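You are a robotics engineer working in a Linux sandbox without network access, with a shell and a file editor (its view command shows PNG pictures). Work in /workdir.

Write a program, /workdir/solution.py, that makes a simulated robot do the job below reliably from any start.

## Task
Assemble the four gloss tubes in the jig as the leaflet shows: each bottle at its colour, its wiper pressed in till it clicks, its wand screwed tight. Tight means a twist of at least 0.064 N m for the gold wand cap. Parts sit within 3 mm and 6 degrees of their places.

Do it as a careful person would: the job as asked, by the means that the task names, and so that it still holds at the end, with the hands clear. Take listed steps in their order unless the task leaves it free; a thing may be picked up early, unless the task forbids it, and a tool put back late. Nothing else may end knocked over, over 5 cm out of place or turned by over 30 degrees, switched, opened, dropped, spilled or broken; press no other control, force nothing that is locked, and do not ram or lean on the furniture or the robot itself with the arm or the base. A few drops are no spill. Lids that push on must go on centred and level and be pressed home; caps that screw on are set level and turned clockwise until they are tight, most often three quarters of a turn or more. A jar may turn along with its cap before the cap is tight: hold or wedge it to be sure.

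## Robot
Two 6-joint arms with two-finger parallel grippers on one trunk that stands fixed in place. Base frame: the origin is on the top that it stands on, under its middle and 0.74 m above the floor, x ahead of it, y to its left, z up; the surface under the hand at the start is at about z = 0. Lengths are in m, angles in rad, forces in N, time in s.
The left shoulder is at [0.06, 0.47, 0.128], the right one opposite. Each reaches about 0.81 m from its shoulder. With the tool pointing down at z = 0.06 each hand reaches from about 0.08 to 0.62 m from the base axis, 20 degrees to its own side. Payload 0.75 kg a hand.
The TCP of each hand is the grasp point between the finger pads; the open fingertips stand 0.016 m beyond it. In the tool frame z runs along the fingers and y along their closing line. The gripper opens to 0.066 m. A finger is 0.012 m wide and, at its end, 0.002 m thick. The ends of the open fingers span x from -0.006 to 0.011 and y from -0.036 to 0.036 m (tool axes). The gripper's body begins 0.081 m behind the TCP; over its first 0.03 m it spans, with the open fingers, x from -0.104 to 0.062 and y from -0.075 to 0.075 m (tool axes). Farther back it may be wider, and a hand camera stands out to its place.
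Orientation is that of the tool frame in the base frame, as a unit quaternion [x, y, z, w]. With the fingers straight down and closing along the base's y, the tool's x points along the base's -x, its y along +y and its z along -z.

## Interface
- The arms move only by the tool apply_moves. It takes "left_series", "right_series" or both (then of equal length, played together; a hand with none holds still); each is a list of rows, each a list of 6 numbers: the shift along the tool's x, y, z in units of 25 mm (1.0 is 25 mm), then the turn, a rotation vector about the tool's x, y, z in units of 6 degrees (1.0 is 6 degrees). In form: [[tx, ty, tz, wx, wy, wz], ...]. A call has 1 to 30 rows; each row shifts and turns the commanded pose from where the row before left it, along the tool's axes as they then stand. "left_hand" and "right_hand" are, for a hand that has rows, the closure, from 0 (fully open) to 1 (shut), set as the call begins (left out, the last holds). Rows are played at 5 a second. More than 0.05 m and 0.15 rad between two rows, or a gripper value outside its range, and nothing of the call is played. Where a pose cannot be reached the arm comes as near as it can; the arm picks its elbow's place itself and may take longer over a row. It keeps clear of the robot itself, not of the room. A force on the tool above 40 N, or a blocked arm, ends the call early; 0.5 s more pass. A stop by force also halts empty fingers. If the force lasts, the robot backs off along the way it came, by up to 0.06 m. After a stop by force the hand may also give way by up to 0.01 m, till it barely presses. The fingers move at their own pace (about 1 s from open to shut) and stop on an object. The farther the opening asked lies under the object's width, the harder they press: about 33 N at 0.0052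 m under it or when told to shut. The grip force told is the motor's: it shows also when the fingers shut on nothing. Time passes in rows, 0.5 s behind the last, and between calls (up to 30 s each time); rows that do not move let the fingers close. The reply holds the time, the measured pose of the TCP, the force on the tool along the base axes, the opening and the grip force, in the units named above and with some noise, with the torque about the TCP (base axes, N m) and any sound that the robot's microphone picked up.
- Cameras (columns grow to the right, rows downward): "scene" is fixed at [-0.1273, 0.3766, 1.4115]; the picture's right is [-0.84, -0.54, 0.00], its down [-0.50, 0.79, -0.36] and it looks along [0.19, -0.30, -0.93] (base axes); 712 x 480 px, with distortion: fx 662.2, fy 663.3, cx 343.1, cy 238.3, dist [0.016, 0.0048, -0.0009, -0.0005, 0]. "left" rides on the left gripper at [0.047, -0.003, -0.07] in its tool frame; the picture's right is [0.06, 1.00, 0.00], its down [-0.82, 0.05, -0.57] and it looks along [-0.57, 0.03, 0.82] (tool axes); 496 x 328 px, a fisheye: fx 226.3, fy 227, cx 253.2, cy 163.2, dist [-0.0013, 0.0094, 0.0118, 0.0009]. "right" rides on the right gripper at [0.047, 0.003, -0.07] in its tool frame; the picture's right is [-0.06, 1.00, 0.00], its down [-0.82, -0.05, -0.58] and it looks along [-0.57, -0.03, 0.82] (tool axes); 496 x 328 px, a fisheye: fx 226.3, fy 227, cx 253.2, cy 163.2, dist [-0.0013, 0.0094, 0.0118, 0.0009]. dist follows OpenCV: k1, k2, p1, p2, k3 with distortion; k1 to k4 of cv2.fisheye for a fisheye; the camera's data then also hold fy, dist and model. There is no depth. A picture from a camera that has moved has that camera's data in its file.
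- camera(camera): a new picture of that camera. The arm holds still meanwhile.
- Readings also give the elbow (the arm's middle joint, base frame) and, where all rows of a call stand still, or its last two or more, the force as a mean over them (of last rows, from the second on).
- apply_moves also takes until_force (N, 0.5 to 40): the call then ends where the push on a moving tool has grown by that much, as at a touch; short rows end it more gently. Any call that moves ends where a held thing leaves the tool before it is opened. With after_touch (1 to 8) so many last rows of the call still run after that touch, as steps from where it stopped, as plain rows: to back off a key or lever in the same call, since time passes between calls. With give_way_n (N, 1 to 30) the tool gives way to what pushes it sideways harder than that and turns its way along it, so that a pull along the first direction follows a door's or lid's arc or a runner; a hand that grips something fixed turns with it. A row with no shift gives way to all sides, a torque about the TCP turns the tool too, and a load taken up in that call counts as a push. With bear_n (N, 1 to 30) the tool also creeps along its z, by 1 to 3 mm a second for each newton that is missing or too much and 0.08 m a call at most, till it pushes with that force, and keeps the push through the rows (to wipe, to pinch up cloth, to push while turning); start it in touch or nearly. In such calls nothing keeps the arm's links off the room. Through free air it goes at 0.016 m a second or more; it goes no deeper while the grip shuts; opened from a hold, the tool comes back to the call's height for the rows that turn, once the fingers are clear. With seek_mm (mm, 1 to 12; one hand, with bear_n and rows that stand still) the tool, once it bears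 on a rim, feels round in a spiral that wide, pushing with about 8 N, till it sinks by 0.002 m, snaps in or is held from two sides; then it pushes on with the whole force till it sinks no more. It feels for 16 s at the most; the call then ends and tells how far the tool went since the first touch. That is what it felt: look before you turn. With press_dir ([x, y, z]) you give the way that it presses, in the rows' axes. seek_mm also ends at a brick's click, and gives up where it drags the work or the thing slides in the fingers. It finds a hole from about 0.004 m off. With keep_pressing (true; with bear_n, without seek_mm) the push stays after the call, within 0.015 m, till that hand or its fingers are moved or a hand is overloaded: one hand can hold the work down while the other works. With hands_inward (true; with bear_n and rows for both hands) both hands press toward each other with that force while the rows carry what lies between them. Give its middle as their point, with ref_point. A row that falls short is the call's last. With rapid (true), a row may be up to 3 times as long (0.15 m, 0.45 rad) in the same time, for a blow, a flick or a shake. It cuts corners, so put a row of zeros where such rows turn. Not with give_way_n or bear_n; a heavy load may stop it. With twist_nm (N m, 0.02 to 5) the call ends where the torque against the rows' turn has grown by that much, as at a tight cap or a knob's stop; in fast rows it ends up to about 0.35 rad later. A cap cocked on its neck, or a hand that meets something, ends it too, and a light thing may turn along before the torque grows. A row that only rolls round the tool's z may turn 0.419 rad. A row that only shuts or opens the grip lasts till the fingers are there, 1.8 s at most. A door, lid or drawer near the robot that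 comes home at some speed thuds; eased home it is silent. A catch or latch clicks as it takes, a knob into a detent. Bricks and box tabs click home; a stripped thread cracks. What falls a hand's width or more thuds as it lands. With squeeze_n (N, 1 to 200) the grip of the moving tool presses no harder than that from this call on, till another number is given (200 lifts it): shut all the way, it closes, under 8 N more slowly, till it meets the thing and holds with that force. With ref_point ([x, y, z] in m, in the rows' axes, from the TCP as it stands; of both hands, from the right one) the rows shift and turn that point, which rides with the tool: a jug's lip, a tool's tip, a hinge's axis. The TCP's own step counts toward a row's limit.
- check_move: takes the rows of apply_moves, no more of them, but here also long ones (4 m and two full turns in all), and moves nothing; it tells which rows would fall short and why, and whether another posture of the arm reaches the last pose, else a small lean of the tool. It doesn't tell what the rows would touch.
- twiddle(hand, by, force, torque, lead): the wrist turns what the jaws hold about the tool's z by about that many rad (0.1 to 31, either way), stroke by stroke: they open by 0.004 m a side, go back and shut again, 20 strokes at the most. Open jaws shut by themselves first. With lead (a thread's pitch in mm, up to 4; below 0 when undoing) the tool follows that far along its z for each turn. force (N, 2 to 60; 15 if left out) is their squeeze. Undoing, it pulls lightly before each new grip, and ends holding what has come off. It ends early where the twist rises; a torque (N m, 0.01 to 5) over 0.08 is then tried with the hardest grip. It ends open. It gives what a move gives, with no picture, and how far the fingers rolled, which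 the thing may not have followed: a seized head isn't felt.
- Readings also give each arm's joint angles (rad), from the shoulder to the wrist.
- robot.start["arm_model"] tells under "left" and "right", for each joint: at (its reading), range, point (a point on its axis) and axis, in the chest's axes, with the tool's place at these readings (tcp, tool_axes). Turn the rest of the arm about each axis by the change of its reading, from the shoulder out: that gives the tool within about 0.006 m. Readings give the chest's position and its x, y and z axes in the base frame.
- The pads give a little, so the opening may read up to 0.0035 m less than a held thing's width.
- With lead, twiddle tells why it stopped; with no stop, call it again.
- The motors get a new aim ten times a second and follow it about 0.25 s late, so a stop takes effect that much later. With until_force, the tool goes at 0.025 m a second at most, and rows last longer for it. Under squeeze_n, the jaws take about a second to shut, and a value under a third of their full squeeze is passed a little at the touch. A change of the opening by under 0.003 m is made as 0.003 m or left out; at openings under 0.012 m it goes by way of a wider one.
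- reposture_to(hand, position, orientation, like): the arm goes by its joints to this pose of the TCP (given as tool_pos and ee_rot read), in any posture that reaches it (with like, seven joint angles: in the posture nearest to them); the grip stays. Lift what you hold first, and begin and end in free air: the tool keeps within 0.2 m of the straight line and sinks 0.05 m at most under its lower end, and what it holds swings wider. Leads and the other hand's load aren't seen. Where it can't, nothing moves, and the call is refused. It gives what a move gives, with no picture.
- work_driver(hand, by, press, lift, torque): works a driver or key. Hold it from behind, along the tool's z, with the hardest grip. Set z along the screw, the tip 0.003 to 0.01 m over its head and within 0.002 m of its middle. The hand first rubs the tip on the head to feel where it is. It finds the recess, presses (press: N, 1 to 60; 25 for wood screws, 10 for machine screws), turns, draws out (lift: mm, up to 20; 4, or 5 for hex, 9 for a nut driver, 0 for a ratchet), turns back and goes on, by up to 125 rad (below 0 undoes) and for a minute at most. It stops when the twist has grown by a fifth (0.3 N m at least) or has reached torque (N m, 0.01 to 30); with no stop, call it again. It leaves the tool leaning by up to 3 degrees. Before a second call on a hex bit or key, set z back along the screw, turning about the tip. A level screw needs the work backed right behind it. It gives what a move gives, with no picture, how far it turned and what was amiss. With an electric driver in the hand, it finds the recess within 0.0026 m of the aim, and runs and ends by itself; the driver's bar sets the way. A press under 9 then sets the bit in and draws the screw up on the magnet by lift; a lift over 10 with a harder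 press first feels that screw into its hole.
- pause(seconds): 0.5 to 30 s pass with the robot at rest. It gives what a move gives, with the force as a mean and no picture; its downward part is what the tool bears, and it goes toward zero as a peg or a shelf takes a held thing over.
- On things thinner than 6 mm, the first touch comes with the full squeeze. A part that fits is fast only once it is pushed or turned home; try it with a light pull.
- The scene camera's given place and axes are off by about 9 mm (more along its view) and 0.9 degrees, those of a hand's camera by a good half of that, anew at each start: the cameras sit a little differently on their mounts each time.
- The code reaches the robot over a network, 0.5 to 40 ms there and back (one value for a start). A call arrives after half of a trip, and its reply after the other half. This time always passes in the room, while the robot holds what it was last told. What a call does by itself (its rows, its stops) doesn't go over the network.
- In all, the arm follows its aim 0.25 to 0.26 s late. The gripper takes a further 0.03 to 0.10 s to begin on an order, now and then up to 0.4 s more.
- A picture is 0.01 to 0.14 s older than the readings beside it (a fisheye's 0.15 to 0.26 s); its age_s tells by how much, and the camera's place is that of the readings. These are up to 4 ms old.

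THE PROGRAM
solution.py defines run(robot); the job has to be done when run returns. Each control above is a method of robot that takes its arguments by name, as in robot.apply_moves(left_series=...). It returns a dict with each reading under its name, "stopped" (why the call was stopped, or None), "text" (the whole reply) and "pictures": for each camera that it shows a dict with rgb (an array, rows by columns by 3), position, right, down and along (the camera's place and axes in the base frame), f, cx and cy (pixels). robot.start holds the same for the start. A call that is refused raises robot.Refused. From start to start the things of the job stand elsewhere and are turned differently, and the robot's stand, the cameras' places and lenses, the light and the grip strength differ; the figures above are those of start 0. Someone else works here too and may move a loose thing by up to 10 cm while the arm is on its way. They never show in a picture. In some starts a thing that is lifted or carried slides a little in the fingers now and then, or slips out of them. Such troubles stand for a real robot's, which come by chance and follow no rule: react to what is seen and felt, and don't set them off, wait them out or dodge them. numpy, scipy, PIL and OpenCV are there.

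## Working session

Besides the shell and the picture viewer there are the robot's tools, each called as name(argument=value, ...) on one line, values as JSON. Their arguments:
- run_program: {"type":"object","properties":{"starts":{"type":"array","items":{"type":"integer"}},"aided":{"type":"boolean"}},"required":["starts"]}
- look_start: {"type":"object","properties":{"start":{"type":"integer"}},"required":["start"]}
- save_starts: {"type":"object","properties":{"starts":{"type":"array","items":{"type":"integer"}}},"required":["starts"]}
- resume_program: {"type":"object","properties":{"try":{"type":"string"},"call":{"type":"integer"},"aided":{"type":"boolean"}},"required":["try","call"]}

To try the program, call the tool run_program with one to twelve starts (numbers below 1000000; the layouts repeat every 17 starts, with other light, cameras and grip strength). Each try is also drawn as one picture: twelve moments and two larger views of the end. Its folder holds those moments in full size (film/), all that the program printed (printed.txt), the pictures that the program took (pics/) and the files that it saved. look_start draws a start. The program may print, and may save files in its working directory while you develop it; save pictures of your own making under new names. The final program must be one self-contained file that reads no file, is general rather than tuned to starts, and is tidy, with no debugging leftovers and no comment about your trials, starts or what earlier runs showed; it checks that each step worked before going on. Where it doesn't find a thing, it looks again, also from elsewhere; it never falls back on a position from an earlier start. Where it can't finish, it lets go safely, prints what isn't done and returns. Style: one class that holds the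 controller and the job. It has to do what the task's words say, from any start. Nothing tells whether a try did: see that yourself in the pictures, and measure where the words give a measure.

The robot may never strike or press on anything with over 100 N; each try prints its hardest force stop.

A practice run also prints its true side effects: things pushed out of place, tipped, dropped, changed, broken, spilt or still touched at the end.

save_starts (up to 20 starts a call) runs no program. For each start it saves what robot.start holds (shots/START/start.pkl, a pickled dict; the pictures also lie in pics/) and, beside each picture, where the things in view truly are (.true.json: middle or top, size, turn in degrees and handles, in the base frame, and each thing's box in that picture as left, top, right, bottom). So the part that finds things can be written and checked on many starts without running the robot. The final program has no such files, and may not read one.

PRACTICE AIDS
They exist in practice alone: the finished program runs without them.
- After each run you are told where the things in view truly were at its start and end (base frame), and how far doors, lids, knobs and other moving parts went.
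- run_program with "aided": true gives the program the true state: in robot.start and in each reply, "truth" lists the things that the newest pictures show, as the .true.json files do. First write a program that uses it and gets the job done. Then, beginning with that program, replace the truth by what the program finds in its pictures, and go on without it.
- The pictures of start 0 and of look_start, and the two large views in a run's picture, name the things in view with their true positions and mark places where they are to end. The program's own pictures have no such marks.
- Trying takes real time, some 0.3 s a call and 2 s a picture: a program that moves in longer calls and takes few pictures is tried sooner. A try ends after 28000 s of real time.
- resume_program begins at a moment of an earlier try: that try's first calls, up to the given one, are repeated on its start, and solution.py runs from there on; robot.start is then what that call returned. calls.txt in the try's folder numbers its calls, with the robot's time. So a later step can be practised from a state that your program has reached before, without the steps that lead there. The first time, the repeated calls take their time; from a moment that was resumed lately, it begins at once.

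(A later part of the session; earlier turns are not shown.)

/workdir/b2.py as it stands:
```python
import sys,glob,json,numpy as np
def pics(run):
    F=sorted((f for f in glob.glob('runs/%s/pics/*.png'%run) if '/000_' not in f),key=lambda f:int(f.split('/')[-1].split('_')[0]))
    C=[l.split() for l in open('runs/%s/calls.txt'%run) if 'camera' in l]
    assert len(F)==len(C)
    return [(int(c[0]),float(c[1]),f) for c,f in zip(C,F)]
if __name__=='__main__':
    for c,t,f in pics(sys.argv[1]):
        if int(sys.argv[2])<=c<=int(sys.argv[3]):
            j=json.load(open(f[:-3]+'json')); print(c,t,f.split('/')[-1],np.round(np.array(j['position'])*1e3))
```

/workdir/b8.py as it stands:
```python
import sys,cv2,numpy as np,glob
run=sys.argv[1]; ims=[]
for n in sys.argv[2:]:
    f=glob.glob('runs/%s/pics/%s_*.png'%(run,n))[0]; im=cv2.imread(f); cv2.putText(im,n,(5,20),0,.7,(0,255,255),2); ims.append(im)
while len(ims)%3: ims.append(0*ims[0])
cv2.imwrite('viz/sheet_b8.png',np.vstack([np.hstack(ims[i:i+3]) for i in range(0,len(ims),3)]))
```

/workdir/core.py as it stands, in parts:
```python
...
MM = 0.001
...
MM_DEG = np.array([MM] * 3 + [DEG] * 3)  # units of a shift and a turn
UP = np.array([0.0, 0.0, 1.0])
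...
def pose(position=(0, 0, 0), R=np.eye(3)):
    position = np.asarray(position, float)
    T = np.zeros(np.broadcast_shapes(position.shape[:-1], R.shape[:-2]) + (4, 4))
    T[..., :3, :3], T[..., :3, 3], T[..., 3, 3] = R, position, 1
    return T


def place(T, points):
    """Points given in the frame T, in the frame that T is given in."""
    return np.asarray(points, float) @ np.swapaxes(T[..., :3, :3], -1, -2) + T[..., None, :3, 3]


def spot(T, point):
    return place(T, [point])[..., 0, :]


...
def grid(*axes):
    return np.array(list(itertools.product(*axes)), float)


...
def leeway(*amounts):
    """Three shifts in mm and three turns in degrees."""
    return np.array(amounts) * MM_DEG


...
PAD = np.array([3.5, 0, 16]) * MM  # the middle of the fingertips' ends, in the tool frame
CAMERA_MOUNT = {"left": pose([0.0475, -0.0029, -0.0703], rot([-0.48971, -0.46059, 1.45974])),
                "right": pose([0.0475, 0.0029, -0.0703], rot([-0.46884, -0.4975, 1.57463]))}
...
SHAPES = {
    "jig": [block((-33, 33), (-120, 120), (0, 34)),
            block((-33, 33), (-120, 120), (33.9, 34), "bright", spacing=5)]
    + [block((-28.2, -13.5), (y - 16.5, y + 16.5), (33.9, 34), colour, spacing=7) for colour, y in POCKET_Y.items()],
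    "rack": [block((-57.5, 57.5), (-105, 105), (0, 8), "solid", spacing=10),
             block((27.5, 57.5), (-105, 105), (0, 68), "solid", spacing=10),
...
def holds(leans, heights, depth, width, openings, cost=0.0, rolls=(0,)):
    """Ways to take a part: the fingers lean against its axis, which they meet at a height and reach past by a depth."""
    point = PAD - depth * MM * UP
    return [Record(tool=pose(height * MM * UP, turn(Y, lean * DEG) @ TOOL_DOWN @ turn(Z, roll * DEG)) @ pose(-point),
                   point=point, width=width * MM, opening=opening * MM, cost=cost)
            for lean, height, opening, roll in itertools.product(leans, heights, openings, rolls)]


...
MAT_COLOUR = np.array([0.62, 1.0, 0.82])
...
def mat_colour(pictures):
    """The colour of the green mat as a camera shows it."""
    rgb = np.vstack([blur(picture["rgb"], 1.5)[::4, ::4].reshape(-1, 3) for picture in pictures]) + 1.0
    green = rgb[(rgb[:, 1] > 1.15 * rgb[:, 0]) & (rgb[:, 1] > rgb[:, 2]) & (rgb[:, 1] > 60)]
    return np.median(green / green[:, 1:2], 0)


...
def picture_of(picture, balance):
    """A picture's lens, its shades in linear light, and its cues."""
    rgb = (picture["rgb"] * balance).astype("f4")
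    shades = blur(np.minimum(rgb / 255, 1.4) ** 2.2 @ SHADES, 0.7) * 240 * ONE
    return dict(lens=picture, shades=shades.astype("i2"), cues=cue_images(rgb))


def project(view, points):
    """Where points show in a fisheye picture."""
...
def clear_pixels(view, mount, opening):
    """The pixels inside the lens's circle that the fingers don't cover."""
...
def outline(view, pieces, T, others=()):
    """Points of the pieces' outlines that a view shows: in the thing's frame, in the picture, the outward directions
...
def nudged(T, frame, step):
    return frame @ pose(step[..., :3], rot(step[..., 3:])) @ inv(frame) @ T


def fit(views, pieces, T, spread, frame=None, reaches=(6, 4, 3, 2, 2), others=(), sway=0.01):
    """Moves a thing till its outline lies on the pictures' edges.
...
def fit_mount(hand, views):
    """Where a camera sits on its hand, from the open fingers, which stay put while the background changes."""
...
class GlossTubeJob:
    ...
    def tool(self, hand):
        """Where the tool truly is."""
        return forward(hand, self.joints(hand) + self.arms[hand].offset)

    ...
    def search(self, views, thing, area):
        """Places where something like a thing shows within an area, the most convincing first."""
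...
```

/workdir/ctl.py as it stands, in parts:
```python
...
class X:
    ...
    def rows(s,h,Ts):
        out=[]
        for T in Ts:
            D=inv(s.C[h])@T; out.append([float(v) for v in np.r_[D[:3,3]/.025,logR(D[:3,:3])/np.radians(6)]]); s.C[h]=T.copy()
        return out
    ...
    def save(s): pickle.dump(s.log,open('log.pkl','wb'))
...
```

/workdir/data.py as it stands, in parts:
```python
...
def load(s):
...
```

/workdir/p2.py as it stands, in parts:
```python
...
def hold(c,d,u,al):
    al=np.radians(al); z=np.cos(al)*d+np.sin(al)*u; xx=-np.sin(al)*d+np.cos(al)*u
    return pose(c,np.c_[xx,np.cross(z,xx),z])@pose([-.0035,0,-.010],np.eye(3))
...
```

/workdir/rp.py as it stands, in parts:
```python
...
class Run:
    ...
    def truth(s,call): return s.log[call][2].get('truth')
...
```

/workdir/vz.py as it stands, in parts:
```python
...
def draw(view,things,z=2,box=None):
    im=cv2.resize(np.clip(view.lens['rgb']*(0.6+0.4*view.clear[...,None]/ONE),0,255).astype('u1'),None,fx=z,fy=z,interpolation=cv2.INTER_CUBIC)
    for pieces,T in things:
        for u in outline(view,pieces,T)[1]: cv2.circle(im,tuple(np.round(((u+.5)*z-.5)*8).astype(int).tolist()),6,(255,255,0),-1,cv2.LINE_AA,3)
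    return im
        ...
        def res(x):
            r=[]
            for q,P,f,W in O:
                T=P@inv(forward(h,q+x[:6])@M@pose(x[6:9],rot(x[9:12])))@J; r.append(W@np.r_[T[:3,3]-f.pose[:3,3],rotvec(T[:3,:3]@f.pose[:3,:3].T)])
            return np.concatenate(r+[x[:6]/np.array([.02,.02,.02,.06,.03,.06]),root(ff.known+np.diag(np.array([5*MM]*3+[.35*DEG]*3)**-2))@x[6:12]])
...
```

View /workdir/viz/sheet_b8.png

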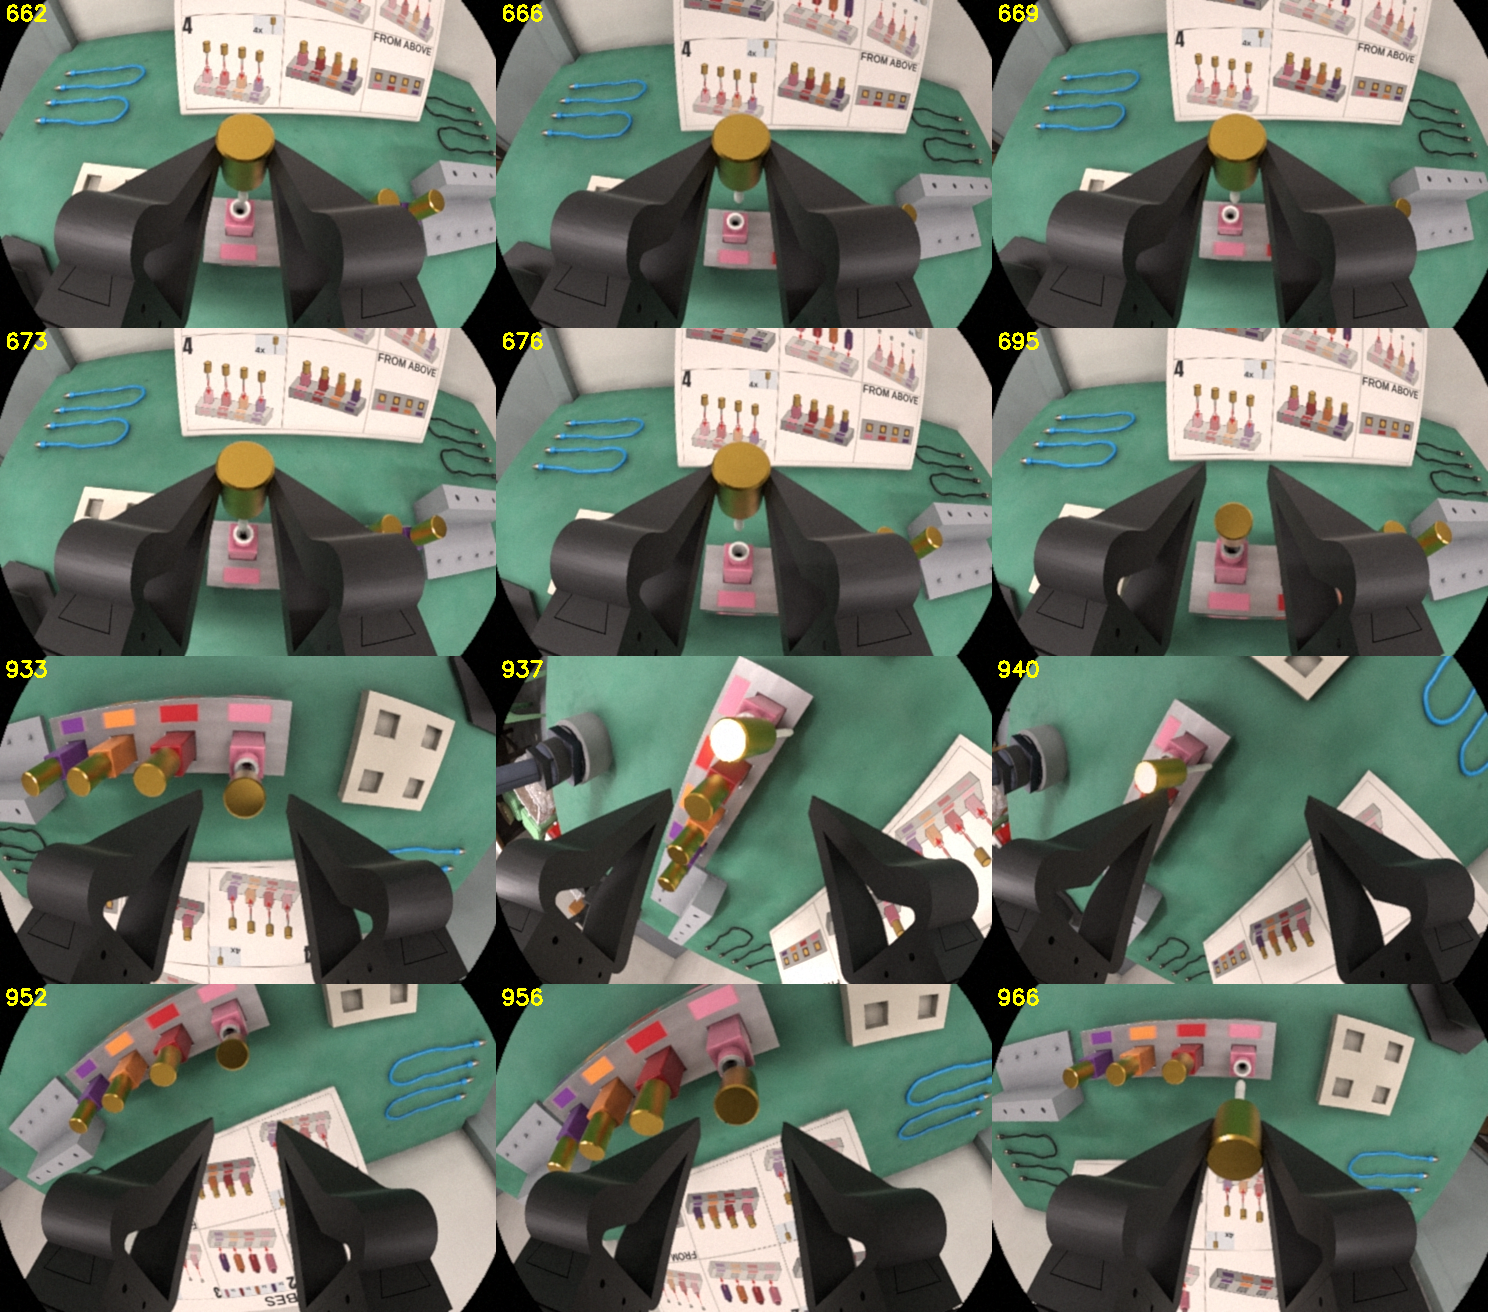

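```bash
cd /workdir && cat rp.py | head -50; cat runs/024_start99/pics/676_left.json | head -c 900; echo; python3 b2.py 024_start99 575 660; sed -n 590,650p runs/024_start99/calls.txt | tr '\n' ';'
```

```text
"offline: rebuild the job at a snapshot of a run"
import pickle,glob,numpy as np,cv2,util,copy
from PIL import Image
from core import *
from vz import draw
np.set_printoptions(precision=2,suppress=True,linewidth=200)
class Dummy:
    class Refused(Exception): pass
class Run:
    def __init__(s,name):
        s.dir=glob.glob('/workdir/runs/%s'%name)[0]; s.log=pickle.load(open(s.dir+'/log.pkl','rb')); s.snaps=pickle.load(open(s.dir+'/snaps.pkl','rb'))
        F=sorted((f for f in glob.glob(s.dir+'/pics/*.png') if '/000_' not in f),key=lambda f:int(f.split('/')[-1].split('_')[0])); C=[i for i,e in enumerate(s.log) if e[0]=='camera']
        assert len(F)==len(C),(len(F),len(C)); s.files=dict(zip(C,F))
    def rgb(s,call): return np.array(Image.open(s.files[call]).convert('RGB'))
    def view(s,job,v):
        v=Record(**vars(v)); v.lens={**v.lens,'rgb':s.rgb(v.lens['call'])}; job.develop(v); return v
    def truth(s,call): return s.log[call][2].get('truth')
    def job(s,st,views=False):
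        r=Dummy(); r.start=s.log[0][2]; job=GlossTubeJob(r); st=copy.deepcopy(st); job.reading=st['reading']
        th=lambda d:Record(**d,pieces=SHAPES[d['kind']])
        for h,a in st['arms'].items(): job.arms[h]=Record(**{**a,'held':th(a['held']) if a['held'] else None})
        job.things=[th(t) for t in st['things']]; job.jig=job.things[0]
        for c,k in st['stages'].items(): job.set_stage(c,k)
        job.fixtures=FIXTURES+(UNSEEN if st.get('unseen',not st.get('fixtures')) else [wall(st['fixtures']*1e3-150)] if st.get('fixtures') else []); job.clutter=st.get('clutter',job.clutter).astype(float); job.tries=st['tries']; job.hints=st['hints']
        job.views=[s.view(job,v) for v in st['views']] if views else []
        return job
    def at(s,call,name,views=False,k=0):
        c,n,st,args=[x for x in s.snaps if x[0]==call and x[1]==name][k]; job=s.job(st,views)
        return job,[s.view(job,a) if hasattr(a,'lens') else job.things[a[1]] if isinstance(a,tuple) and a and isinstance(a[0],str) else a for a in args]
    def calls(s,name): return [x[0] for x in s.snaps if x[1]==name]
def zoom(v,things,point,r=70,z=3):
    u=np.round(project(v,np.asarray(point,float))).astype(int).clip(0,[495,327]); im=np.pad(draw(v,things,z),((r*z,)*2,(r*z,)*2,(0,0))); return im[u[1]*z:(u[1]+2*r)*z,u[0]*z:(u[0]+2*r)*z]
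{"position": [0.1549, 0.1636, 0.2312], "right": [0.0199, -0.9954, 0.0934], "down": [-0.8157, -0.0702, -0.5742], "along": [0.5781, -0.0648, -0.8134], "f": 226.3, "cx": 253.2, "cy": 163.2, "fy": 227.0, "dist": [-0.0013, 0.0094, 0.0118, 0.0009], "model": "fisheye", "age_s": 0.218}
581 888.2 629_right.png [355.  -4. 181.]
594 913.4 643_left.png [338.  60. 143.]
597 918.1 646_left.png [334.  60.  88.]
607 933.6 656_left.png [170. 160. 274.]
610 937.2 659_left.png [172. 159. 272.]
613 944.3 662_left.png [167. 160. 238.]
617 950.1 666_left.png [167. 159. 274.]
620 954.0 669_left.png [172. 159. 275.]
623 961.6 673_left.png [173. 162. 240.]
626 968.2 676_left.png [155. 164. 231.]
645 989.4 695_left.png [159. 162. 212.]
648 999.4 698_left.png [262. 168. 206.]
651 1005.9 701_left.png [232.  27. 214.]
658 1014.2 709_left.png [229.  28. 192.]
590 899.2 s apply_moves;591 909.4 s apply_moves;592 912.4 s apply_moves;593 913.4 s pause;594 913.4 s camera;595 917.1 s apply_moves;596 918.1 s pause;597 918.1 s camera;598 919.4 s apply_moves;599 920.3 s apply_moves;600 921.0 s apply_moves;601 921.7 s apply_moves;602 922.6 s apply_moves;603 923.6 s apply_moves;604 925.1 s apply_moves;605 932.6 s apply_moves;606 933.6 s pause;607 933.6 s camera;608 936.2 s apply_moves;609 937.2 s pause;610 937.2 s camera;611 943.2 s apply_moves;612 944.3 s pause;613 944.3 s camera;614 947.0 s apply_moves;615 949.1 s apply_moves;616 950.1 s pause;617 950.1 s camera;618 952.9 s apply_moves;619 954.0 s pause;620 954.0 s camera;621 960.6 s apply_moves;622 961.6 s pause;623 961.6 s camera;624 967.2 s apply_moves;625 968.2 s pause;626 968.2 s camera;627 974.4 s apply_moves;628 975.1 s apply_moves;629 976.0 s apply_moves;630 976.7 s apply_moves;631 977.5 s apply_moves;632 978.2 s apply_moves;633 978.9 s apply_moves;634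 979.6 s apply_moves;635 980.5 s apply_moves;636 981.3 s apply_moves;637 982.4 s apply_moves;638 983.5 s apply_moves;639 984.6 s apply_moves;640 985.6 s apply_moves;641 986.3 s apply_moves;642 987.2 s apply_moves;643 988.3 s apply_moves;644 989.4 s pause;645 989.4 s camera;646 998.4 s apply_moves;647 999.4 s pause;648 999.4 s camera;649 1004.8 s apply_moves;650 1005.9 s pause;
```

```bash
cd /workdir && cat > b9.py <<'EOF'
import sys,json,cv2,numpy as np,glob
from PIL import Image
from core import *
from b2 import pics
from vz import draw
np.set_printoptions(precision=2,suppress=True,linewidth=200)
run='024_start99'
def lens(f):
    j=json.load(open(f[:-3]+'json')); j['rgb']=np.array(Image.open(f).convert('RGB')); return j
P=[f for c,t,f in pics(run) if 'left' in f]
own=[Record(lens=lens(f)) for f in P[:8]]
mount=fit_mount('left',own).pose; bal=MAT_COLOUR/mat_colour([v.lens for v in own])
print((mount[:3,3]-CAMERA_MOUNT['left'][:3,3])*1e3)
def view(n):
    v=Record(**picture_of(lens('runs/%s/pics/%s_left.png'%(run,n)),bal),pose=mount); v.clear=clear_pixels(v,mount,0.0208); return v
out=[]
for n in (656,659,662,666,669,673,676):
    v=view(n); res=[]
    point=PAD-6*MM*UP; frame=pose(point); spread=leeway(2,0.7,2,1,2,1.5)
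    for lean in range(20,110,5):
        best=None
        for h in (9,16,23):
            for d in (0,6,12):
                H=holds([lean],[h],d,22,[30])[0]
                f=fit([v],SHAPES['wand'],inv(H.tool),spread,frame,(7,5,3,2,2))
                if best is None or f.shown*(f.share-1/3)>best.shown*(best.share-1/3): best=f
        res.append(best)
    tilt=lambda f:np.degrees(np.arccos(-f.pose[2,2]))
    print(n,' '.join('%.0f:%.2f/%d'%(tilt(f),f.share,f.shown) for f in res))
    b=max(res,key=lambda f:f.shown*(f.share-1/3)); print('   best',tilt(b),b.pose[:3,3]*1e3,spot(b.pose,[0,0,-.056])*1e3)
    out.append(draw(v,[(SHAPES['wand'],b.pose)],3)[300:750,600:900])
Image.fromarray(np.hstack(out)).save('viz/b9.png')
EOF
OMP_NUM_THREADS=1 python3 b9.py; python3 b8.py 024_start99 643 646 656 659 698 701
```

```text
[ 8.85  3.52 -4.64]
656 19:0.34/29 26:0.50/30 30:0.49/30 35:0.53/30 40:0.47/31 48:0.77/34 60:0.81/88 60:0.89/89 60:0.88/90 66:0.72/96 66:0.74/97 77:0.61/116 78:0.65/116 86:0.58/123 87:0.61/122 94:0.38/126 102:0.29/123 106:0.30/126
   best 60.17006582256912 [-10.68  -0.05  14.94] [-59.26  -0.29  42.8 ]
659 20:0.31/31 26:0.49/30 30:0.50/30 35:0.48/34 40:0.45/29 48:0.67/34 57:0.56/80 60:0.73/87 63:0.80/95 64:0.81/93 74:0.64/115 74:0.65/114 76:0.64/115 84:0.53/119 89:0.45/122 94:0.36/125 103:0.32/124 105:0.37/126
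   best 63.93414903843582 [-12.39  -0.11  16.28] [-62.69  -0.3   40.89]
662 19:0.29/28 26:0.51/30 30:0.55/30 35:0.57/31 39:0.52/32 48:0.62/34 50:0.69/34 57:0.55/79 60:0.57/88 65:0.58/95 73:0.60/112 74:0.59/114 75:0.59/116 87:0.44/123 88:0.48/122 94:0.32/126 101:0.27/124 107:0.28/123
   best 72.88958910305288 [-15.3    0.06  18.43] [-68.82   0.39  34.9 ]
666 19:0.36/29 26:0.57/30 30:0.57/30 35:0.55/30 40:0.57/29 48:0.82/34 60:0.73/91 60:0.79/90 60:0.81/89 60:0.80/91 72:0.61/112 72:0.62/111 81:0.61/119 82:0.63/120 90:0.36/122 93:0.40/126 99:0.24/126 105:0.21/127
   best 60.27899901658756 [-10.38  -0.18  14.33] [-59.02  -0.59  42.09]
669 21:0.41/32 26:0.57/30 30:0.55/30 35:0.52/30 40:0.50/29 48:0.64/34 59:0.61/87 60:0.89/88 60:0.87/90 61:0.87/92 67:0.69/100 76:0.63/115 77:0.65/116 86:0.60/122 87:0.61/122 94:0.35/125 98:0.28/121 105:0.27/127
   best 60.85608929199008 [-11.15  -0.1   15.65] [-60.06  -0.39  42.92]
673 22:0.52/33 26:0.55/30 30:0.55/30 36:0.57/31 39:0.56/32 48:0.64/34 51:0.77/34 60:0.63/93 60:0.62/89 71:0.61/111 71:0.62/111 72:0.65/112 74:0.56/114 84:0.52/119 89:0.42/122 94:0.35/125 103:0.25/121 103:0.27/120
   best 72.28957810868641 [-15.26  -0.03  18.31] [-68.61  -0.28  35.34]
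676 20:0.35/32 26:0.50/30 31:0.53/30 35:0.53/30 41:0.57/28 48:0.77/34 60:0.58/88 60:0.73/89 60:0.74/91 60:0.73/93 72:0.58/111 73:0.60/112 79:0.47/115 86:0.52/123 86:0.52/122 94:0.33/125 101:0.25/125 103:0.25/126
   best 60.17791651500114 [-10.8   -0.19  15.02] [-59.38  -0.78  42.87]
```

View /workdir/viz/b9.png

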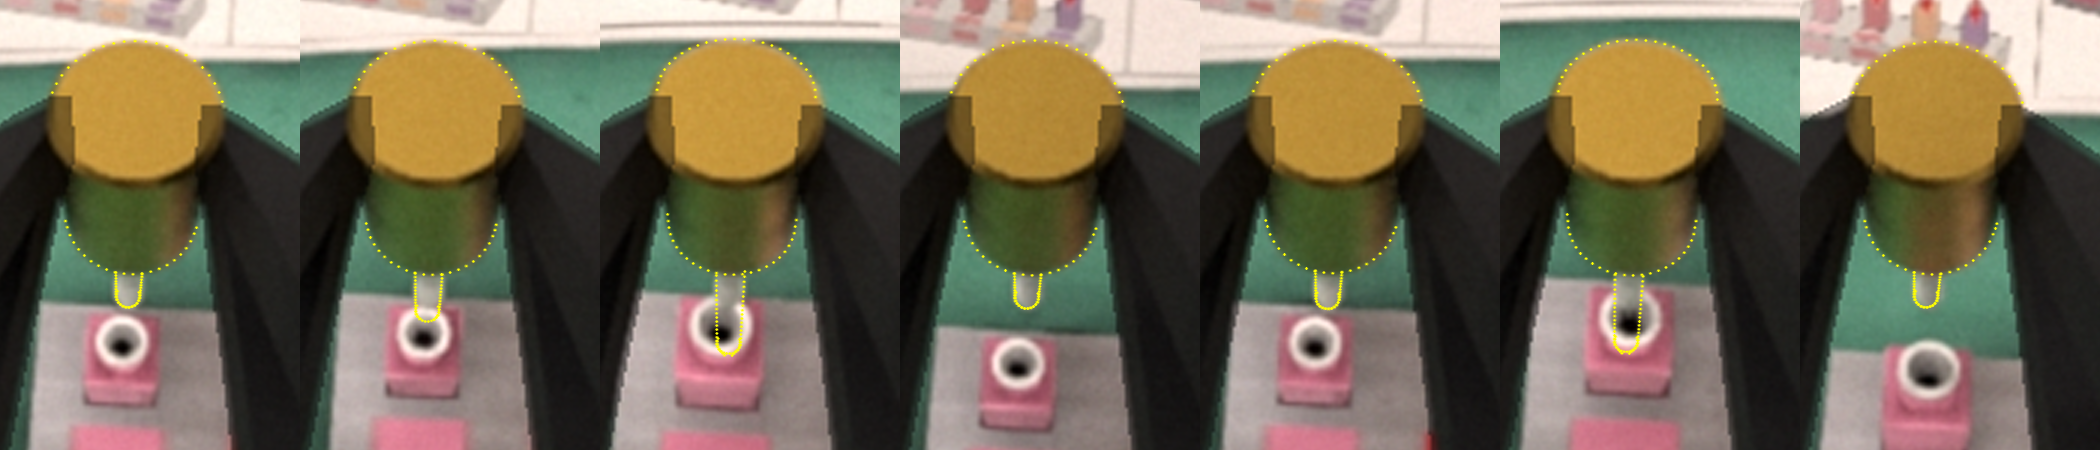

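View /workdir/viz/sheet_b8.png

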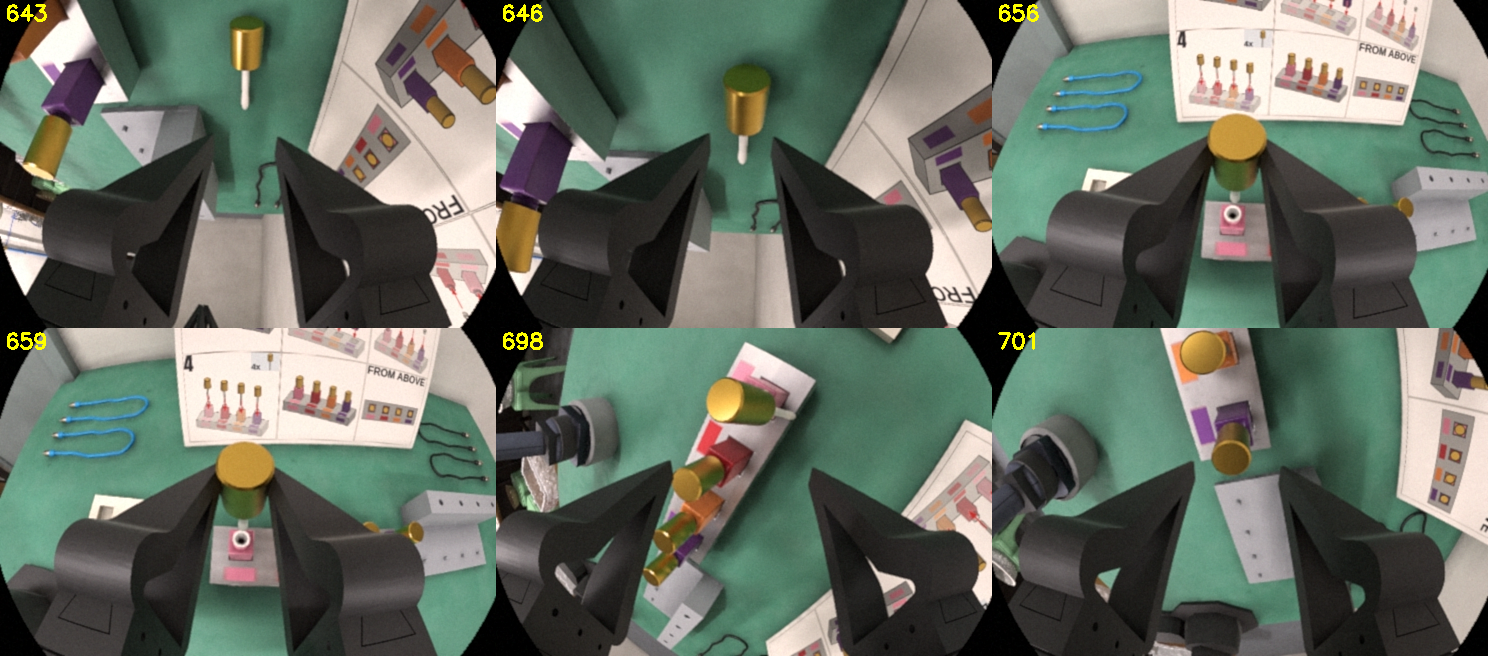

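```bash
cd /workdir; cat > c1.py <<'EOF'
import glob,re,numpy as np
for d in sorted(sum((glob.glob('runs/%s_start*'%r) for r in ('016','017','018','020','023')),[])):
    L=open(d+'/dev.txt').read().split('\n'); seq=[]; take=''
    def flush(end):
        global seq
        if seq and (max(abs(s[1]) for s in seq)>3 or max(abs(s[2]-s[3]) for s in seq)>3 or end!='ok'):
            print(d[5:8]+d[14:],take,' '.join('%s%s[%.0f %d/%d %s]'%(s[0],s[5],*s[1:5]) for s in seq),end)
        seq=[]
    n=0
    for l in L:
        p=l.split()
        if len(p)<4: continue
        if p[3]=='take': flush('retake'if False else 'ok'); take=' '.join(p[-7:-4])
        if p[3]=='see_in_hand' and 'wand' in p[4:6]:
            v=re.findall(r'\[([^\]]*)\]',l); t=re.search(r'tilt (\d+)/(\d+)',l); sh=re.search(r'sh (\S+)',l)
            if t: seq.append((p[0],float(v[1].split()[1]),int(t[1]),int(t[2]),sh[1] if sh else '','' if p[4]!='False' else 'F'))
        if p[3]=='!!' and p[4]=='advance' and seq and 'wand' in l: seq[-1]=seq[-1][:4]+(seq[-1][4]+' !'+' '.join(p[7:10]),)+seq[-1][5:]
    flush('ok')
EOF
python3 c1.py | cut -c1-260
```

```text
01636 right a61 h16 565[4 3/3 0.93/88] 568[4 1/1 0.74/94] 572[4 0/1 0.65/88] ok
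01638 right a61 h16 572[-4 5/5 0.94/95] 575[-4 1/2 0.87/95] 578[-4 1/1 0.69/96] ok
01642 left a66 h-34 648[8 82/86 0.69/64] ok
01745 left a100 h16 695[3 87/87 0.90/118] ok
01746 right a61 h16 773[3 3/3 0.91/91] 776[3 1/2 0.71/96] 781[3 0/0 0.69/37] ok
01748 right a90 h-10 1043[4 86/86 0.82/98] ok
01749 right a84 h16 686[6 84/85 0.95/111] 690[6 90/91 0.95/110] ok
01754 right a0 h16 627[0 0/0 0.82/25] 630[2 2/1 0.84/27] 634[13 11/3 0.81/27] 637[11 2/13 0.78/32 !is not where] ok
01754 right a61 h16 713[-0 1/1 0.69/100] 716[-0 1/1 0.75/100] 723[-17 17/18 0.64/117 !has slid in] 727[-18 90/90 0.93/118] ok
01860 left a70 h16 639[-0 1/1 0.91/113] 642[-0 1/1 0.93/113] 645[-3 2/0 0.74/106] ok
01861 right a70 h16 548[6 5/6 0.88/93] 551[6 0/1 0.93/92] 555[6 1/1 0.79/90] ok
01861 right a61 h16 736[0 1/0 0.90/93] 739[-3 4/1 0.77/97] 742[-2 1/3 0.72/96] ok
01863 left a70 h16 474[2 2/2 0.83/105] 477[2 0/0 0.75/101] 480[2 3/0 0.64/108] 484[-5 9/4 0.69/114] 487[2 7/7 0.77/107] ok
01863 right a114 h-34 551[-7 96/92 0.67/97] ok
01864 left a61 h16 508[0 1/1 0.83/97] 511[0 0/0 0.61/70] 516[1 4/0 0.65/94] 520[1 1/4 0.58/33] ok
01864 left a61 h16 618[0 0/0 0.91/94] 621[-6 6/1 0.70/103] 624[-6 0/6 0.63/36] ok
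01864 right a61 h16 659[-3 93/93 0.94/109] ok
01867 right a61 h16 722[4 4/4 0.90/84] 725[4 0/0 0.85/85] 730[4 0/0 0.74/88] ok
02072 right a90 h-21 538[-11 100/99 0.86/112] ok
02073 right a61 h16 579[3 3/2 0.85/92] 583F[3 0/4 0.64/49 !may have slid] 586[6 3/3 0.84/85] 589[3 3/1 0.72/36] 592[3 0/4 0.59/89] ok
02079 right a61 h16 502[4 4/4 0.94/94] 505[3 2/1 0.71/98] 512[4 1/2 0.69/95] ok
02082 right a70 h16 539[-1 1/1 0.70/113] 542[-3 2/0 0.71/114] 548[-4 1/2 0.64/115] ok
02083 right a61 h16 528[0 0/0 0.88/94] 531[-3 4/0 0.70/97] 535[1 4/4 0.62/93] ok
02385 right a90 h-34 607[-10 100/91 0.72/93] ok
02386 right a90 h-34 595[-7 97/89 0.72/76] ok
02389 right a112 h-10 636[-25 115/122 0.62/105] ok
02391 right a112 h-10 558[6 83/84 0.82/112] ok
02392 right a61 h16 727[0 0/0 0.92/90] 730[-6 7/1 0.64/105] 735[-4 3/6 0.73/90] ok
02392 right a61 h16 771[1 1/1 0.92/94] 774[1 1/1 0.89/93] 781[-11 12/1 0.73/85] 786[1 12/12 0.90/96] 792[1 0/1 0.77/86] ok
02393 right a61 h16 667[1 0/0 0.93/93] 670[-2 4/0 0.73/99] 675[-1 1/3 0.82/97] ok
02394 left a70 h16 502[0 1/1 0.88/110] 505[6 6/1 0.67/98] 508[6 0/5 0.52/110 !doesn't go in] 579[-24 120/126 0.72/122] ok
```

```bash
cd /workdir && cat > c2.py <<'EOF'
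import glob,pickle,sys,numpy as np
from rp import *
out=[]
for d in sorted(sum((glob.glob('runs/%s_start*'%r) for r in sys.argv[1:]),[])):
    try: R=Run(d[5:])
    except Exception as e: print(d,e); continue
    S=[s for s in R.snaps if s[1] in('see_in_hand','advance','see_again','see_tube')]
    ref=None
    for i,s in enumerate(S):
        if s[1] in('advance','see_again'): ref=None
        if s[1]!='see_in_hand': continue
        v=s[3][0]; held=s[2]['arms'][v.hand]['held']
        if not held or held['kind']!='wand': continue
        over=i+1<len(S) and S[i+1][1]=='see_tube' and S[i+1][0]==s[0]
        later=next((x[2]['arms'][v.hand]['held'] for x in S[i+1:i+2]),None)
        job=R.job(s[2]); view=R.view(job,v)
        T=[t for t in R.truth(s[0]) if 'wand cap' in t['name']]; c=spot(view.tool@held['grip'],[0,0,-.0125])
        t=min(T,key=lambda t:norm(t['centre']-c)) if T else None
        view.lens={k:x for k,x in view.lens.items() if k!='rgb'}
        out.append(dict(run=d[5:],call=s[0],over=over,view=view,held=held,after=later['grip'] if later else None,truth=t,tries=s[2]['tries'],first=ref is None))
        ref=1
    pickle.dump(out,open('/tmp/wand_%s.pkl'%d[5:],'wb')); out=[]
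EOF
for r in 016 017 018 020 023; do OMP_NUM_THREADS=1 python3 c2.py $r & done; wait; ls /tmp/wand_* | wc -l; du -shc /tmp/wand_* | tail -1; grep -h " seated " runs/0{16,17,18,20,23}_start*/dev.txt | awk '$6==4{split($9,a,"/"); print $7, a[1]}' | sort | uniq -c | tr '\n' ';'; nproc
```

```text
50
1.8G	total
      1 False 0.00;      1 False 0.11;      1 False 0.24;      1 True 0.53;      2 True 0.54;      3 True 0.55;      6 True 0.56;      2 True 0.57;      3 True 0.58;      5 True 0.59;      3 True 0.60;      6 True 0.61;      3 True 0.62;      2 True 0.63;      9 True 0.64;     14 True 0.65;     11 True 0.66;     17 True 0.67;     22 True 0.68;     16 True 0.69;     16 True 0.70;     21 True 0.71;     12 True 0.72;     16 True 0.73;     19 True 0.74;     24 True 0.75;     17 True 0.76;     13 True 0.77;     15 True 0.78;     10 True 0.79;     14 True 0.80;     14 True 0.81;     15 True 0.82;     12 True 0.83;      8 True 0.84;      8 True 0.85;     10 True 0.86;      5 True 0.87;      9 True 0.88;      5 True 0.89;      2 True 0.90;      3 True 0.91;      1 True 0.92;2
```

```bash
cd /workdir && df -h /tmp | tail -1; grep -h " seated " runs/0{16,17,18,20,23}_start*/dev.txt | awk '$6==1{split($9,a,"/"); print $7, substr(a[1],1,3)}' | sort | uniq -c | tr '\n' ';'; cat > c3.py <<'EOF'
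import glob,pickle,sys,numpy as np
from core import *
np.set_printoptions(precision=2,suppress=True,linewidth=200)
rng=np.random.default_rng(0); rows=[]
CAP=SHAPES['wand'][:1]
def metric(view,grip,point):
    T=view.tool@grip; frame=view.tool@pose(point); spread=leeway(2,0.7,2,1,2,1.5)
    still=fit([view],CAP,T,spread/10,frame,(2,))
    slides=grid((0,-6,6),[0],(0,-6,6),[0],(0,-12,12),[0])*MM_DEG
    fits=[fit([view],CAP,G,spread,frame,(7,5,3,2,2)) for G in nudged(T,frame,slides)]
    b=max(fits,key=lambda f:f.share*f.shown)
    pts,px,nrm,_=outline(view,CAP,T)
    d=np.sum((project(view,place(fits[0].pose,pts))-px)*nrm,1)
    return still.share,still.shown,b.share,b.shown,np.sqrt(np.mean(d**2)) if len(d) else 0,fits[0].share
for f in sorted(glob.glob('/tmp/wand_*'))[int(sys.argv[1])::2]:
    E=pickle.load(open(f,'rb')); ref=None
    for e in E:
        if not e['over']: ref=e['after']; reft=e; continue
        if ref is None: continue
        v=e['view']; point=e['held']['hold'].point
        est=np.degrees(np.arccos(min((v.tool@ref)[2,2],1))); true=e['truth']['tilt'] if e['truth'] else -1
        m=metric(v,ref,point); fake=[]
        for ang in (4,8):
            step=np.r_[rng.normal(0,ang/4),0,rng.normal(0,ang/4),0,ang*rng.choice([-1,1]),0]*MM_DEG
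            fake.append(metric(v,nudged(ref,pose(point),step),point))
        rows.append((e['run'],e['call'],est,true,m,fake,np.degrees(np.arccos(-ref[2,2]))))
pickle.dump(rows,open('/tmp/c3_%s.pkl'%sys.argv[1],'wb'))
EOF
for i in 0 1; do OMP_NUM_THREADS=1 python3 c3.py $i & done; wait
```

```text
/dev/vda        252G  8.2G   73G  11% /
      1 False 0.0;      2 False 0.1;      1 False 0.2;      1 True 0.3;     16 True 0.4;    112 True 0.5;     70 True 0.6;
```

```bash
cd /workdir && cat > c4.py <<'EOF'
import pickle,numpy as np
np.set_printoptions(precision=2,suppress=True,linewidth=200)
R=pickle.load(open('/tmp/c3_0.pkl','rb'))+pickle.load(open('/tmp/c3_1.pkl','rb'))
M=np.array([r[4] for r in R]); F=np.array([r[5] for r in R]); 
print(len(R)); P=(0,1,5,25,50,75,95,99,100)
for name,A in (('same',M),('4deg',F[:,0]),('8deg',F[:,1])):
    print(name,'still',np.percentile(A[:,0],P),'\n   gain',np.percentile(A[:,2]-A[:,0],P),'\n   ratio',np.percentile(A[:,0]/A[:,2],P),'\n   d',np.percentile(A[:,4],P))
for r in sorted(R,key=lambda r:r[4][0]/r[4][2])[:25]: print(r[0],r[1],'est %.1f true %.1f lean %.0f'%(r[2],r[3],r[6]),np.array(r[4]))
print('mismatch')
for r in R:
    if abs(r[2]-r[3])>2.5: print(r[0],r[1],'est %.1f true %.1f lean %.0f'%(r[2],r[3],r[6]),np.array(r[4]))
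EOF
python3 c4.py
```

```text
409
same still [0.04 0.39 0.64 0.78 0.83 0.87 0.9  0.91 0.91] 
   gain [-0.1  -0.08 -0.05 -0.01  0.02  0.05  0.11  0.29  0.73] 
   ratio [0.05 0.57 0.87 0.94 0.98 1.01 1.07 1.13 1.16] 
   d [0.02 0.03 0.05 0.1  0.15 0.24 0.52 1.94 3.83]
4deg still [0.02 0.04 0.14 0.31 0.47 0.56 0.77 0.87 0.91] 
   gain [-0.06 -0.03  0.05  0.27  0.37  0.5   0.71  0.79  0.88] 
   ratio [0.02 0.05 0.16 0.39 0.56 0.67 0.93 1.03 1.08] 
   d [0.31 0.43 0.62 1.15 1.59 2.22 3.68 4.63 5.39]
8deg still [0.   0.   0.02 0.12 0.25 0.42 0.56 0.74 0.86] 
   gain [0.02 0.1  0.24 0.41 0.57 0.72 0.84 0.88 0.9 ] 
   ratio [0.   0.   0.03 0.15 0.31 0.5  0.69 0.89 0.98] 
   d [ 0.36  0.56  1.04  2.09  2.99  4.16  6.56  7.64 10.94]
017_start54 723 est 0.4 true 18.0 lean 61 [ 0.04 51.    0.77 55.    3.83  0.68]
023_start87 475 est 0.4 true 1.0 lean 61 [ 0.15 48.    0.82 52.    2.55  0.85]
020_start80 452 est 0.6 true 4.0 lean 70 [ 0.29 51.    0.88 55.    2.83  0.87]
018_start60 577 est 0.5 true 0.0 lean 69 [ 0.36 51.    0.71 56.    1.98  0.73]
018_start60 580 est 0.3 true 0.0 lean 69 [ 0.38 51.    0.68 54.    2.04  0.7 ]
016_start38 445 est 1.3 true 1.0 lean 61 [ 0.63 46.    0.87 47.    1.35  0.8 ]
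020_start72 642 est 0.3 true 2.0 lean 61 [ 0.66 48.    0.84 56.    0.93  0.91]
018_start69 535 est 0.5 true 0.0 lean 60 [ 0.67 49.    0.83 53.    0.43  0.8 ]
016_start37 487 est 0.3 true 0.0 lean 71 [ 0.62 51.    0.77 50.    0.52  0.71]
018_start67 654 est 0.3 true 1.0 lean 61 [ 0.73 47.    0.89 52.    0.6   0.78]
016_start37 484 est 0.6 true 1.0 lean 71 [ 0.65 51.    0.8  52.    0.15  0.68]
016_start41 604 est 1.5 true 2.0 lean 61 [ 0.71 46.    0.86 46.    0.56  0.82]
018_start62 487 est 0.9 true 1.0 lean 59 [ 0.7  49.    0.85 50.    0.43  0.8 ]
020_start72 647 est 3.4 true 1.0 lean 61 [ 0.66 48.    0.8  55.    0.83  0.89]
023_start87 572 est 0.8 true 1.0 lean 61 [ 0.77 47.    0.91 50.    0.1   0.75]
017_start52 636 est 0.6 true 1.0 lean 61 [ 0.74 42.    0.87 49.    0.17  0.85]
023_start90 530 est 0.5 true 0.0 lean 61 [ 0.69 47.    0.8  46.    0.08  0.67]
017_start46 705 est 0.5 true 1.0 lean 70 [ 0.75 55.    0.87 56.    0.12  0.75]
018_start69 538 est 0.1 true 0.0 lean 60 [ 0.72 49.    0.83 49.    0.31  0.8 ]
020_start80 490 est 0.7 true 1.0 lean 70 [ 0.77 56.    0.89 57.    0.05  0.8 ]
016_start36 431 est 0.4 true 1.0 lean 71 [ 0.76 49.    0.87 50.    0.31  0.81]
017_start59 594 est 0.9 true 1.0 lean 60 [ 0.76 50.    0.88 51.    0.12  0.76]
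016_start43 547 est 0.2 true 0.0 lean 70 [ 0.59 49.    0.68 49.    0.17  0.61]
023_start92 781 est 1.0 true 1.0 lean 60 [ 0.8  46.    0.92 54.    0.13  0.78]
017_start47 649 est 0.1 true 0.0 lean 61 [ 0.8  50.    0.91 51.    0.29  0.88]
mismatch
017_start54 723 est 0.4 true 18.0 lean 61 [ 0.04 51.    0.77 55.    3.83  0.68]
020_start80 452 est 0.6 true 4.0 lean 70 [ 0.29 51.    0.88 55.    2.83  0.87]
```

```bash
cd /workdir && cat > c5.py <<'EOF'
import glob,re,numpy as np
allerr=[];n=0
for d in sorted(sum((glob.glob('runs/%s_start*'%r) for r in ('016','017','018','020','023')),[])):
    L=open(d+'/dev.txt').read().split('\n'); seq=[]; take=''
    def flush():
        global seq,n
        n+=bool(seq)
        if seq and (max(abs(s[1]) for s in seq)>3.5 or max(abs(s[2]-s[3]) for s in seq)>2 or '!' in seq[-1][4]):
            print(d[5:8]+d[14:],take,' '.join('%s%s[%.0f %d/%d %s]'%(s[0],s[5],*s[1:5]) for s in seq))
        seq=[]
    for l in L:
        p=l.split()
        if len(p)<4: continue
        if p[3]=='take': flush(); take=' '.join(p[-7:-4])
        if p[3]=='see_in_hand' and set(p[4:6])&{'red','pink','orange','purple'}:
            v=re.findall(r'\[([^\]]*)\]',l); t=re.search(r'tilt (\d+)/(\d+)',l); sh=re.search(r'sh (\S+)',l)
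            if t: seq.append((p[0],float(v[1].split()[1]),int(t[1]),int(t[2]),sh[1] if sh else '','' if p[4]!='False' else 'F'))
        if p[3]=='!!' and p[4]=='advance' and seq and 'bottle' in l: seq[-1]=seq[-1][:4]+(seq[-1][4]+' !'+' '.join(p[8:11]),)+seq[-1][5:]
    flush()
print(n)
EOF
python3 c5.py | cut -c1-260
```

```text
01744 left a80 h20 141[21 69/110 0.42/94]
01744 left a45 h51 165[0 0/179 0.26/65] 168[0 0/179 0.30/68 !is not where !is in sight]
01744 left a0 h55 357[0 1/1 0.61/107] 361[0 0/0 0.65/107 !is in sight]
01747 right a60 h51 177[24 24/1 0.51/71] 181[24 1/24 0.45/70 !doesn't go in] 228[-1 25/25 0.73/102]
01748 left a115 h20 266[-16 105/105 0.76/53]
01750 left a28 h55 247[-2 2/0 0.66/62] 253[-3 0/3 0.63/62]
01861 left a14 h55 109[-0 1/1 0.75/109] 113[0 1/1 0.73/109 !doesn't go in] 177[4 4/5 0.75/109]
02392 left a28 h55 113[-1 2/1 0.61/62] 119[-4 3/1 0.66/62]
02392 left a28 h55 216[-2 2/1 0.59/64] 220[-20 17/2 0.60/71] 224[-4 16/20 0.60/62] 227[-4 0/4 0.58/64 !doesn't go in] 281[-4 0/1 0.62/66]
208
```

```bash
cd /workdir && sed -e "s/held\['kind'\]!='wand'/held['kind'] not in COLOURS/; s/if 'wand cap' in t\['name'\]/if held['kind'] in t['name']/; s/\[0,0,-.0125\]/[0,0,.0365]/; s#/tmp/wand_#/tmp/bottle_#" c2.py > c2b.py && (OMP_NUM_THREADS=1 python3 c2b.py 016 018 & OMP_NUM_THREADS=1 python3 c2b.py 020 023; wait); cat > c6.py <<'EOF'
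import glob,pickle,sys,numpy as np
from core import *
rng=np.random.default_rng(0); rows=[]
spread=leeway(2,0.7,2,1,2,1.5)
slides=grid((0,-6,6),[0],(0,-6,6),[0],(0,-9,9,-18,18,-27,27),[0])*MM_DEG
for f in sorted(glob.glob('/tmp/bottle_*'))[int(sys.argv[1])::2]:
    E=pickle.load(open(f,'rb'))
    for e in E:
        if e['first']: g0=e['held']['grip']; ref=None
        v=e['view']; hold=e['held']['hold']; P=SHAPES[e['held']['kind']]; frame=v.tool@pose(hold.point)
        row=dict(run=e['run'],call=e['call'],over=e['over'],first=e['first'],lean=np.degrees(np.arccos(-hold.tool[2,2])),g0=g0,point=hold.point,tool=v.tool,truth=e['truth'],fits={},still={})
        for ang in (0,6,16):
            step=np.r_[rng.normal(0,min(ang,10)/4),0,rng.normal(0,min(ang,10)/4),0,ang*rng.choice([-1,1]),0]*MM_DEG
            g=nudged(g0,pose(hold.point),step)
            if ang==0 or e['first']:
                F=[fit([v],P,T,spread,frame,(7,5,3,2,2)) for T in nudged(v.tool@g,frame,slides)]
                row['fits'][ang]=[(inv(v.tool)@x.pose,x.share,x.shown) for x in F]
            if ref is not None:
                g=nudged(ref,pose(hold.point),step); s=fit([v],P,v.tool@g,spread/10,frame,(2,)); row['still'][ang]=(s.share,s.shown)
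        if e['first']: ref=inv(v.tool)@fit([v],P,v.tool@row['fits'][0][0][0],spread,frame,(3,2)).pose
        rows.append(row)
pickle.dump(rows,open('/tmp/c6_%s.pkl'%sys.argv[1],'wb'))
EOF
for i in 0 1; do OMP_NUM_THREADS=1 python3 c6.py $i & done; wait
```

```text
Still running in the background as job /tmp/bash_jobs.1000/049478abefc0 (pid 18544).
```

```bash
cd /workdir && python3 b2.py 024_start95 100 260
```

```text
100 178.3 119_left.png [308. 292. 167.]
110 190.4 130_left.png [325.  -1. 196.]
114 195.4 135_left.png [326.   1. 166.]
175 245.3 200_left.png [194.   7. 210.]
186 264.9 212_right.png [256.   7. 246.]
189 269.9 216_right.png [128.  -7. 244.]
192 272.9 219_right.png [ 144. -138.  246.]
195 275.7 222_right.png [ 274. -120.  251.]
198 281.0 225_right.png [ 196. -112.  222.]
205 288.0 233_right.png [ 196. -110.  176.]
219 301.9 248_right.png [ 416. -142.  216.]
222 306.0 251_right.png [ 324. -114.  221.]
228 312.5 257_right.png [ 327. -113.  183.]
241 325.1 271_right.png [ 328. -114.  202.]
245 332.4 276_left.png [302. 293. 213.]
249 336.6 280_left.png [305. 293. 166.]
257 345.8 288_left.png [327.  57. 198.]
260 350.1 292_left.png [326.  56. 167.]
```

```bash
cd /workdir && python3 b8.py 024_start95 119 130 135 200 257 271
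```

```text
(no output)
```

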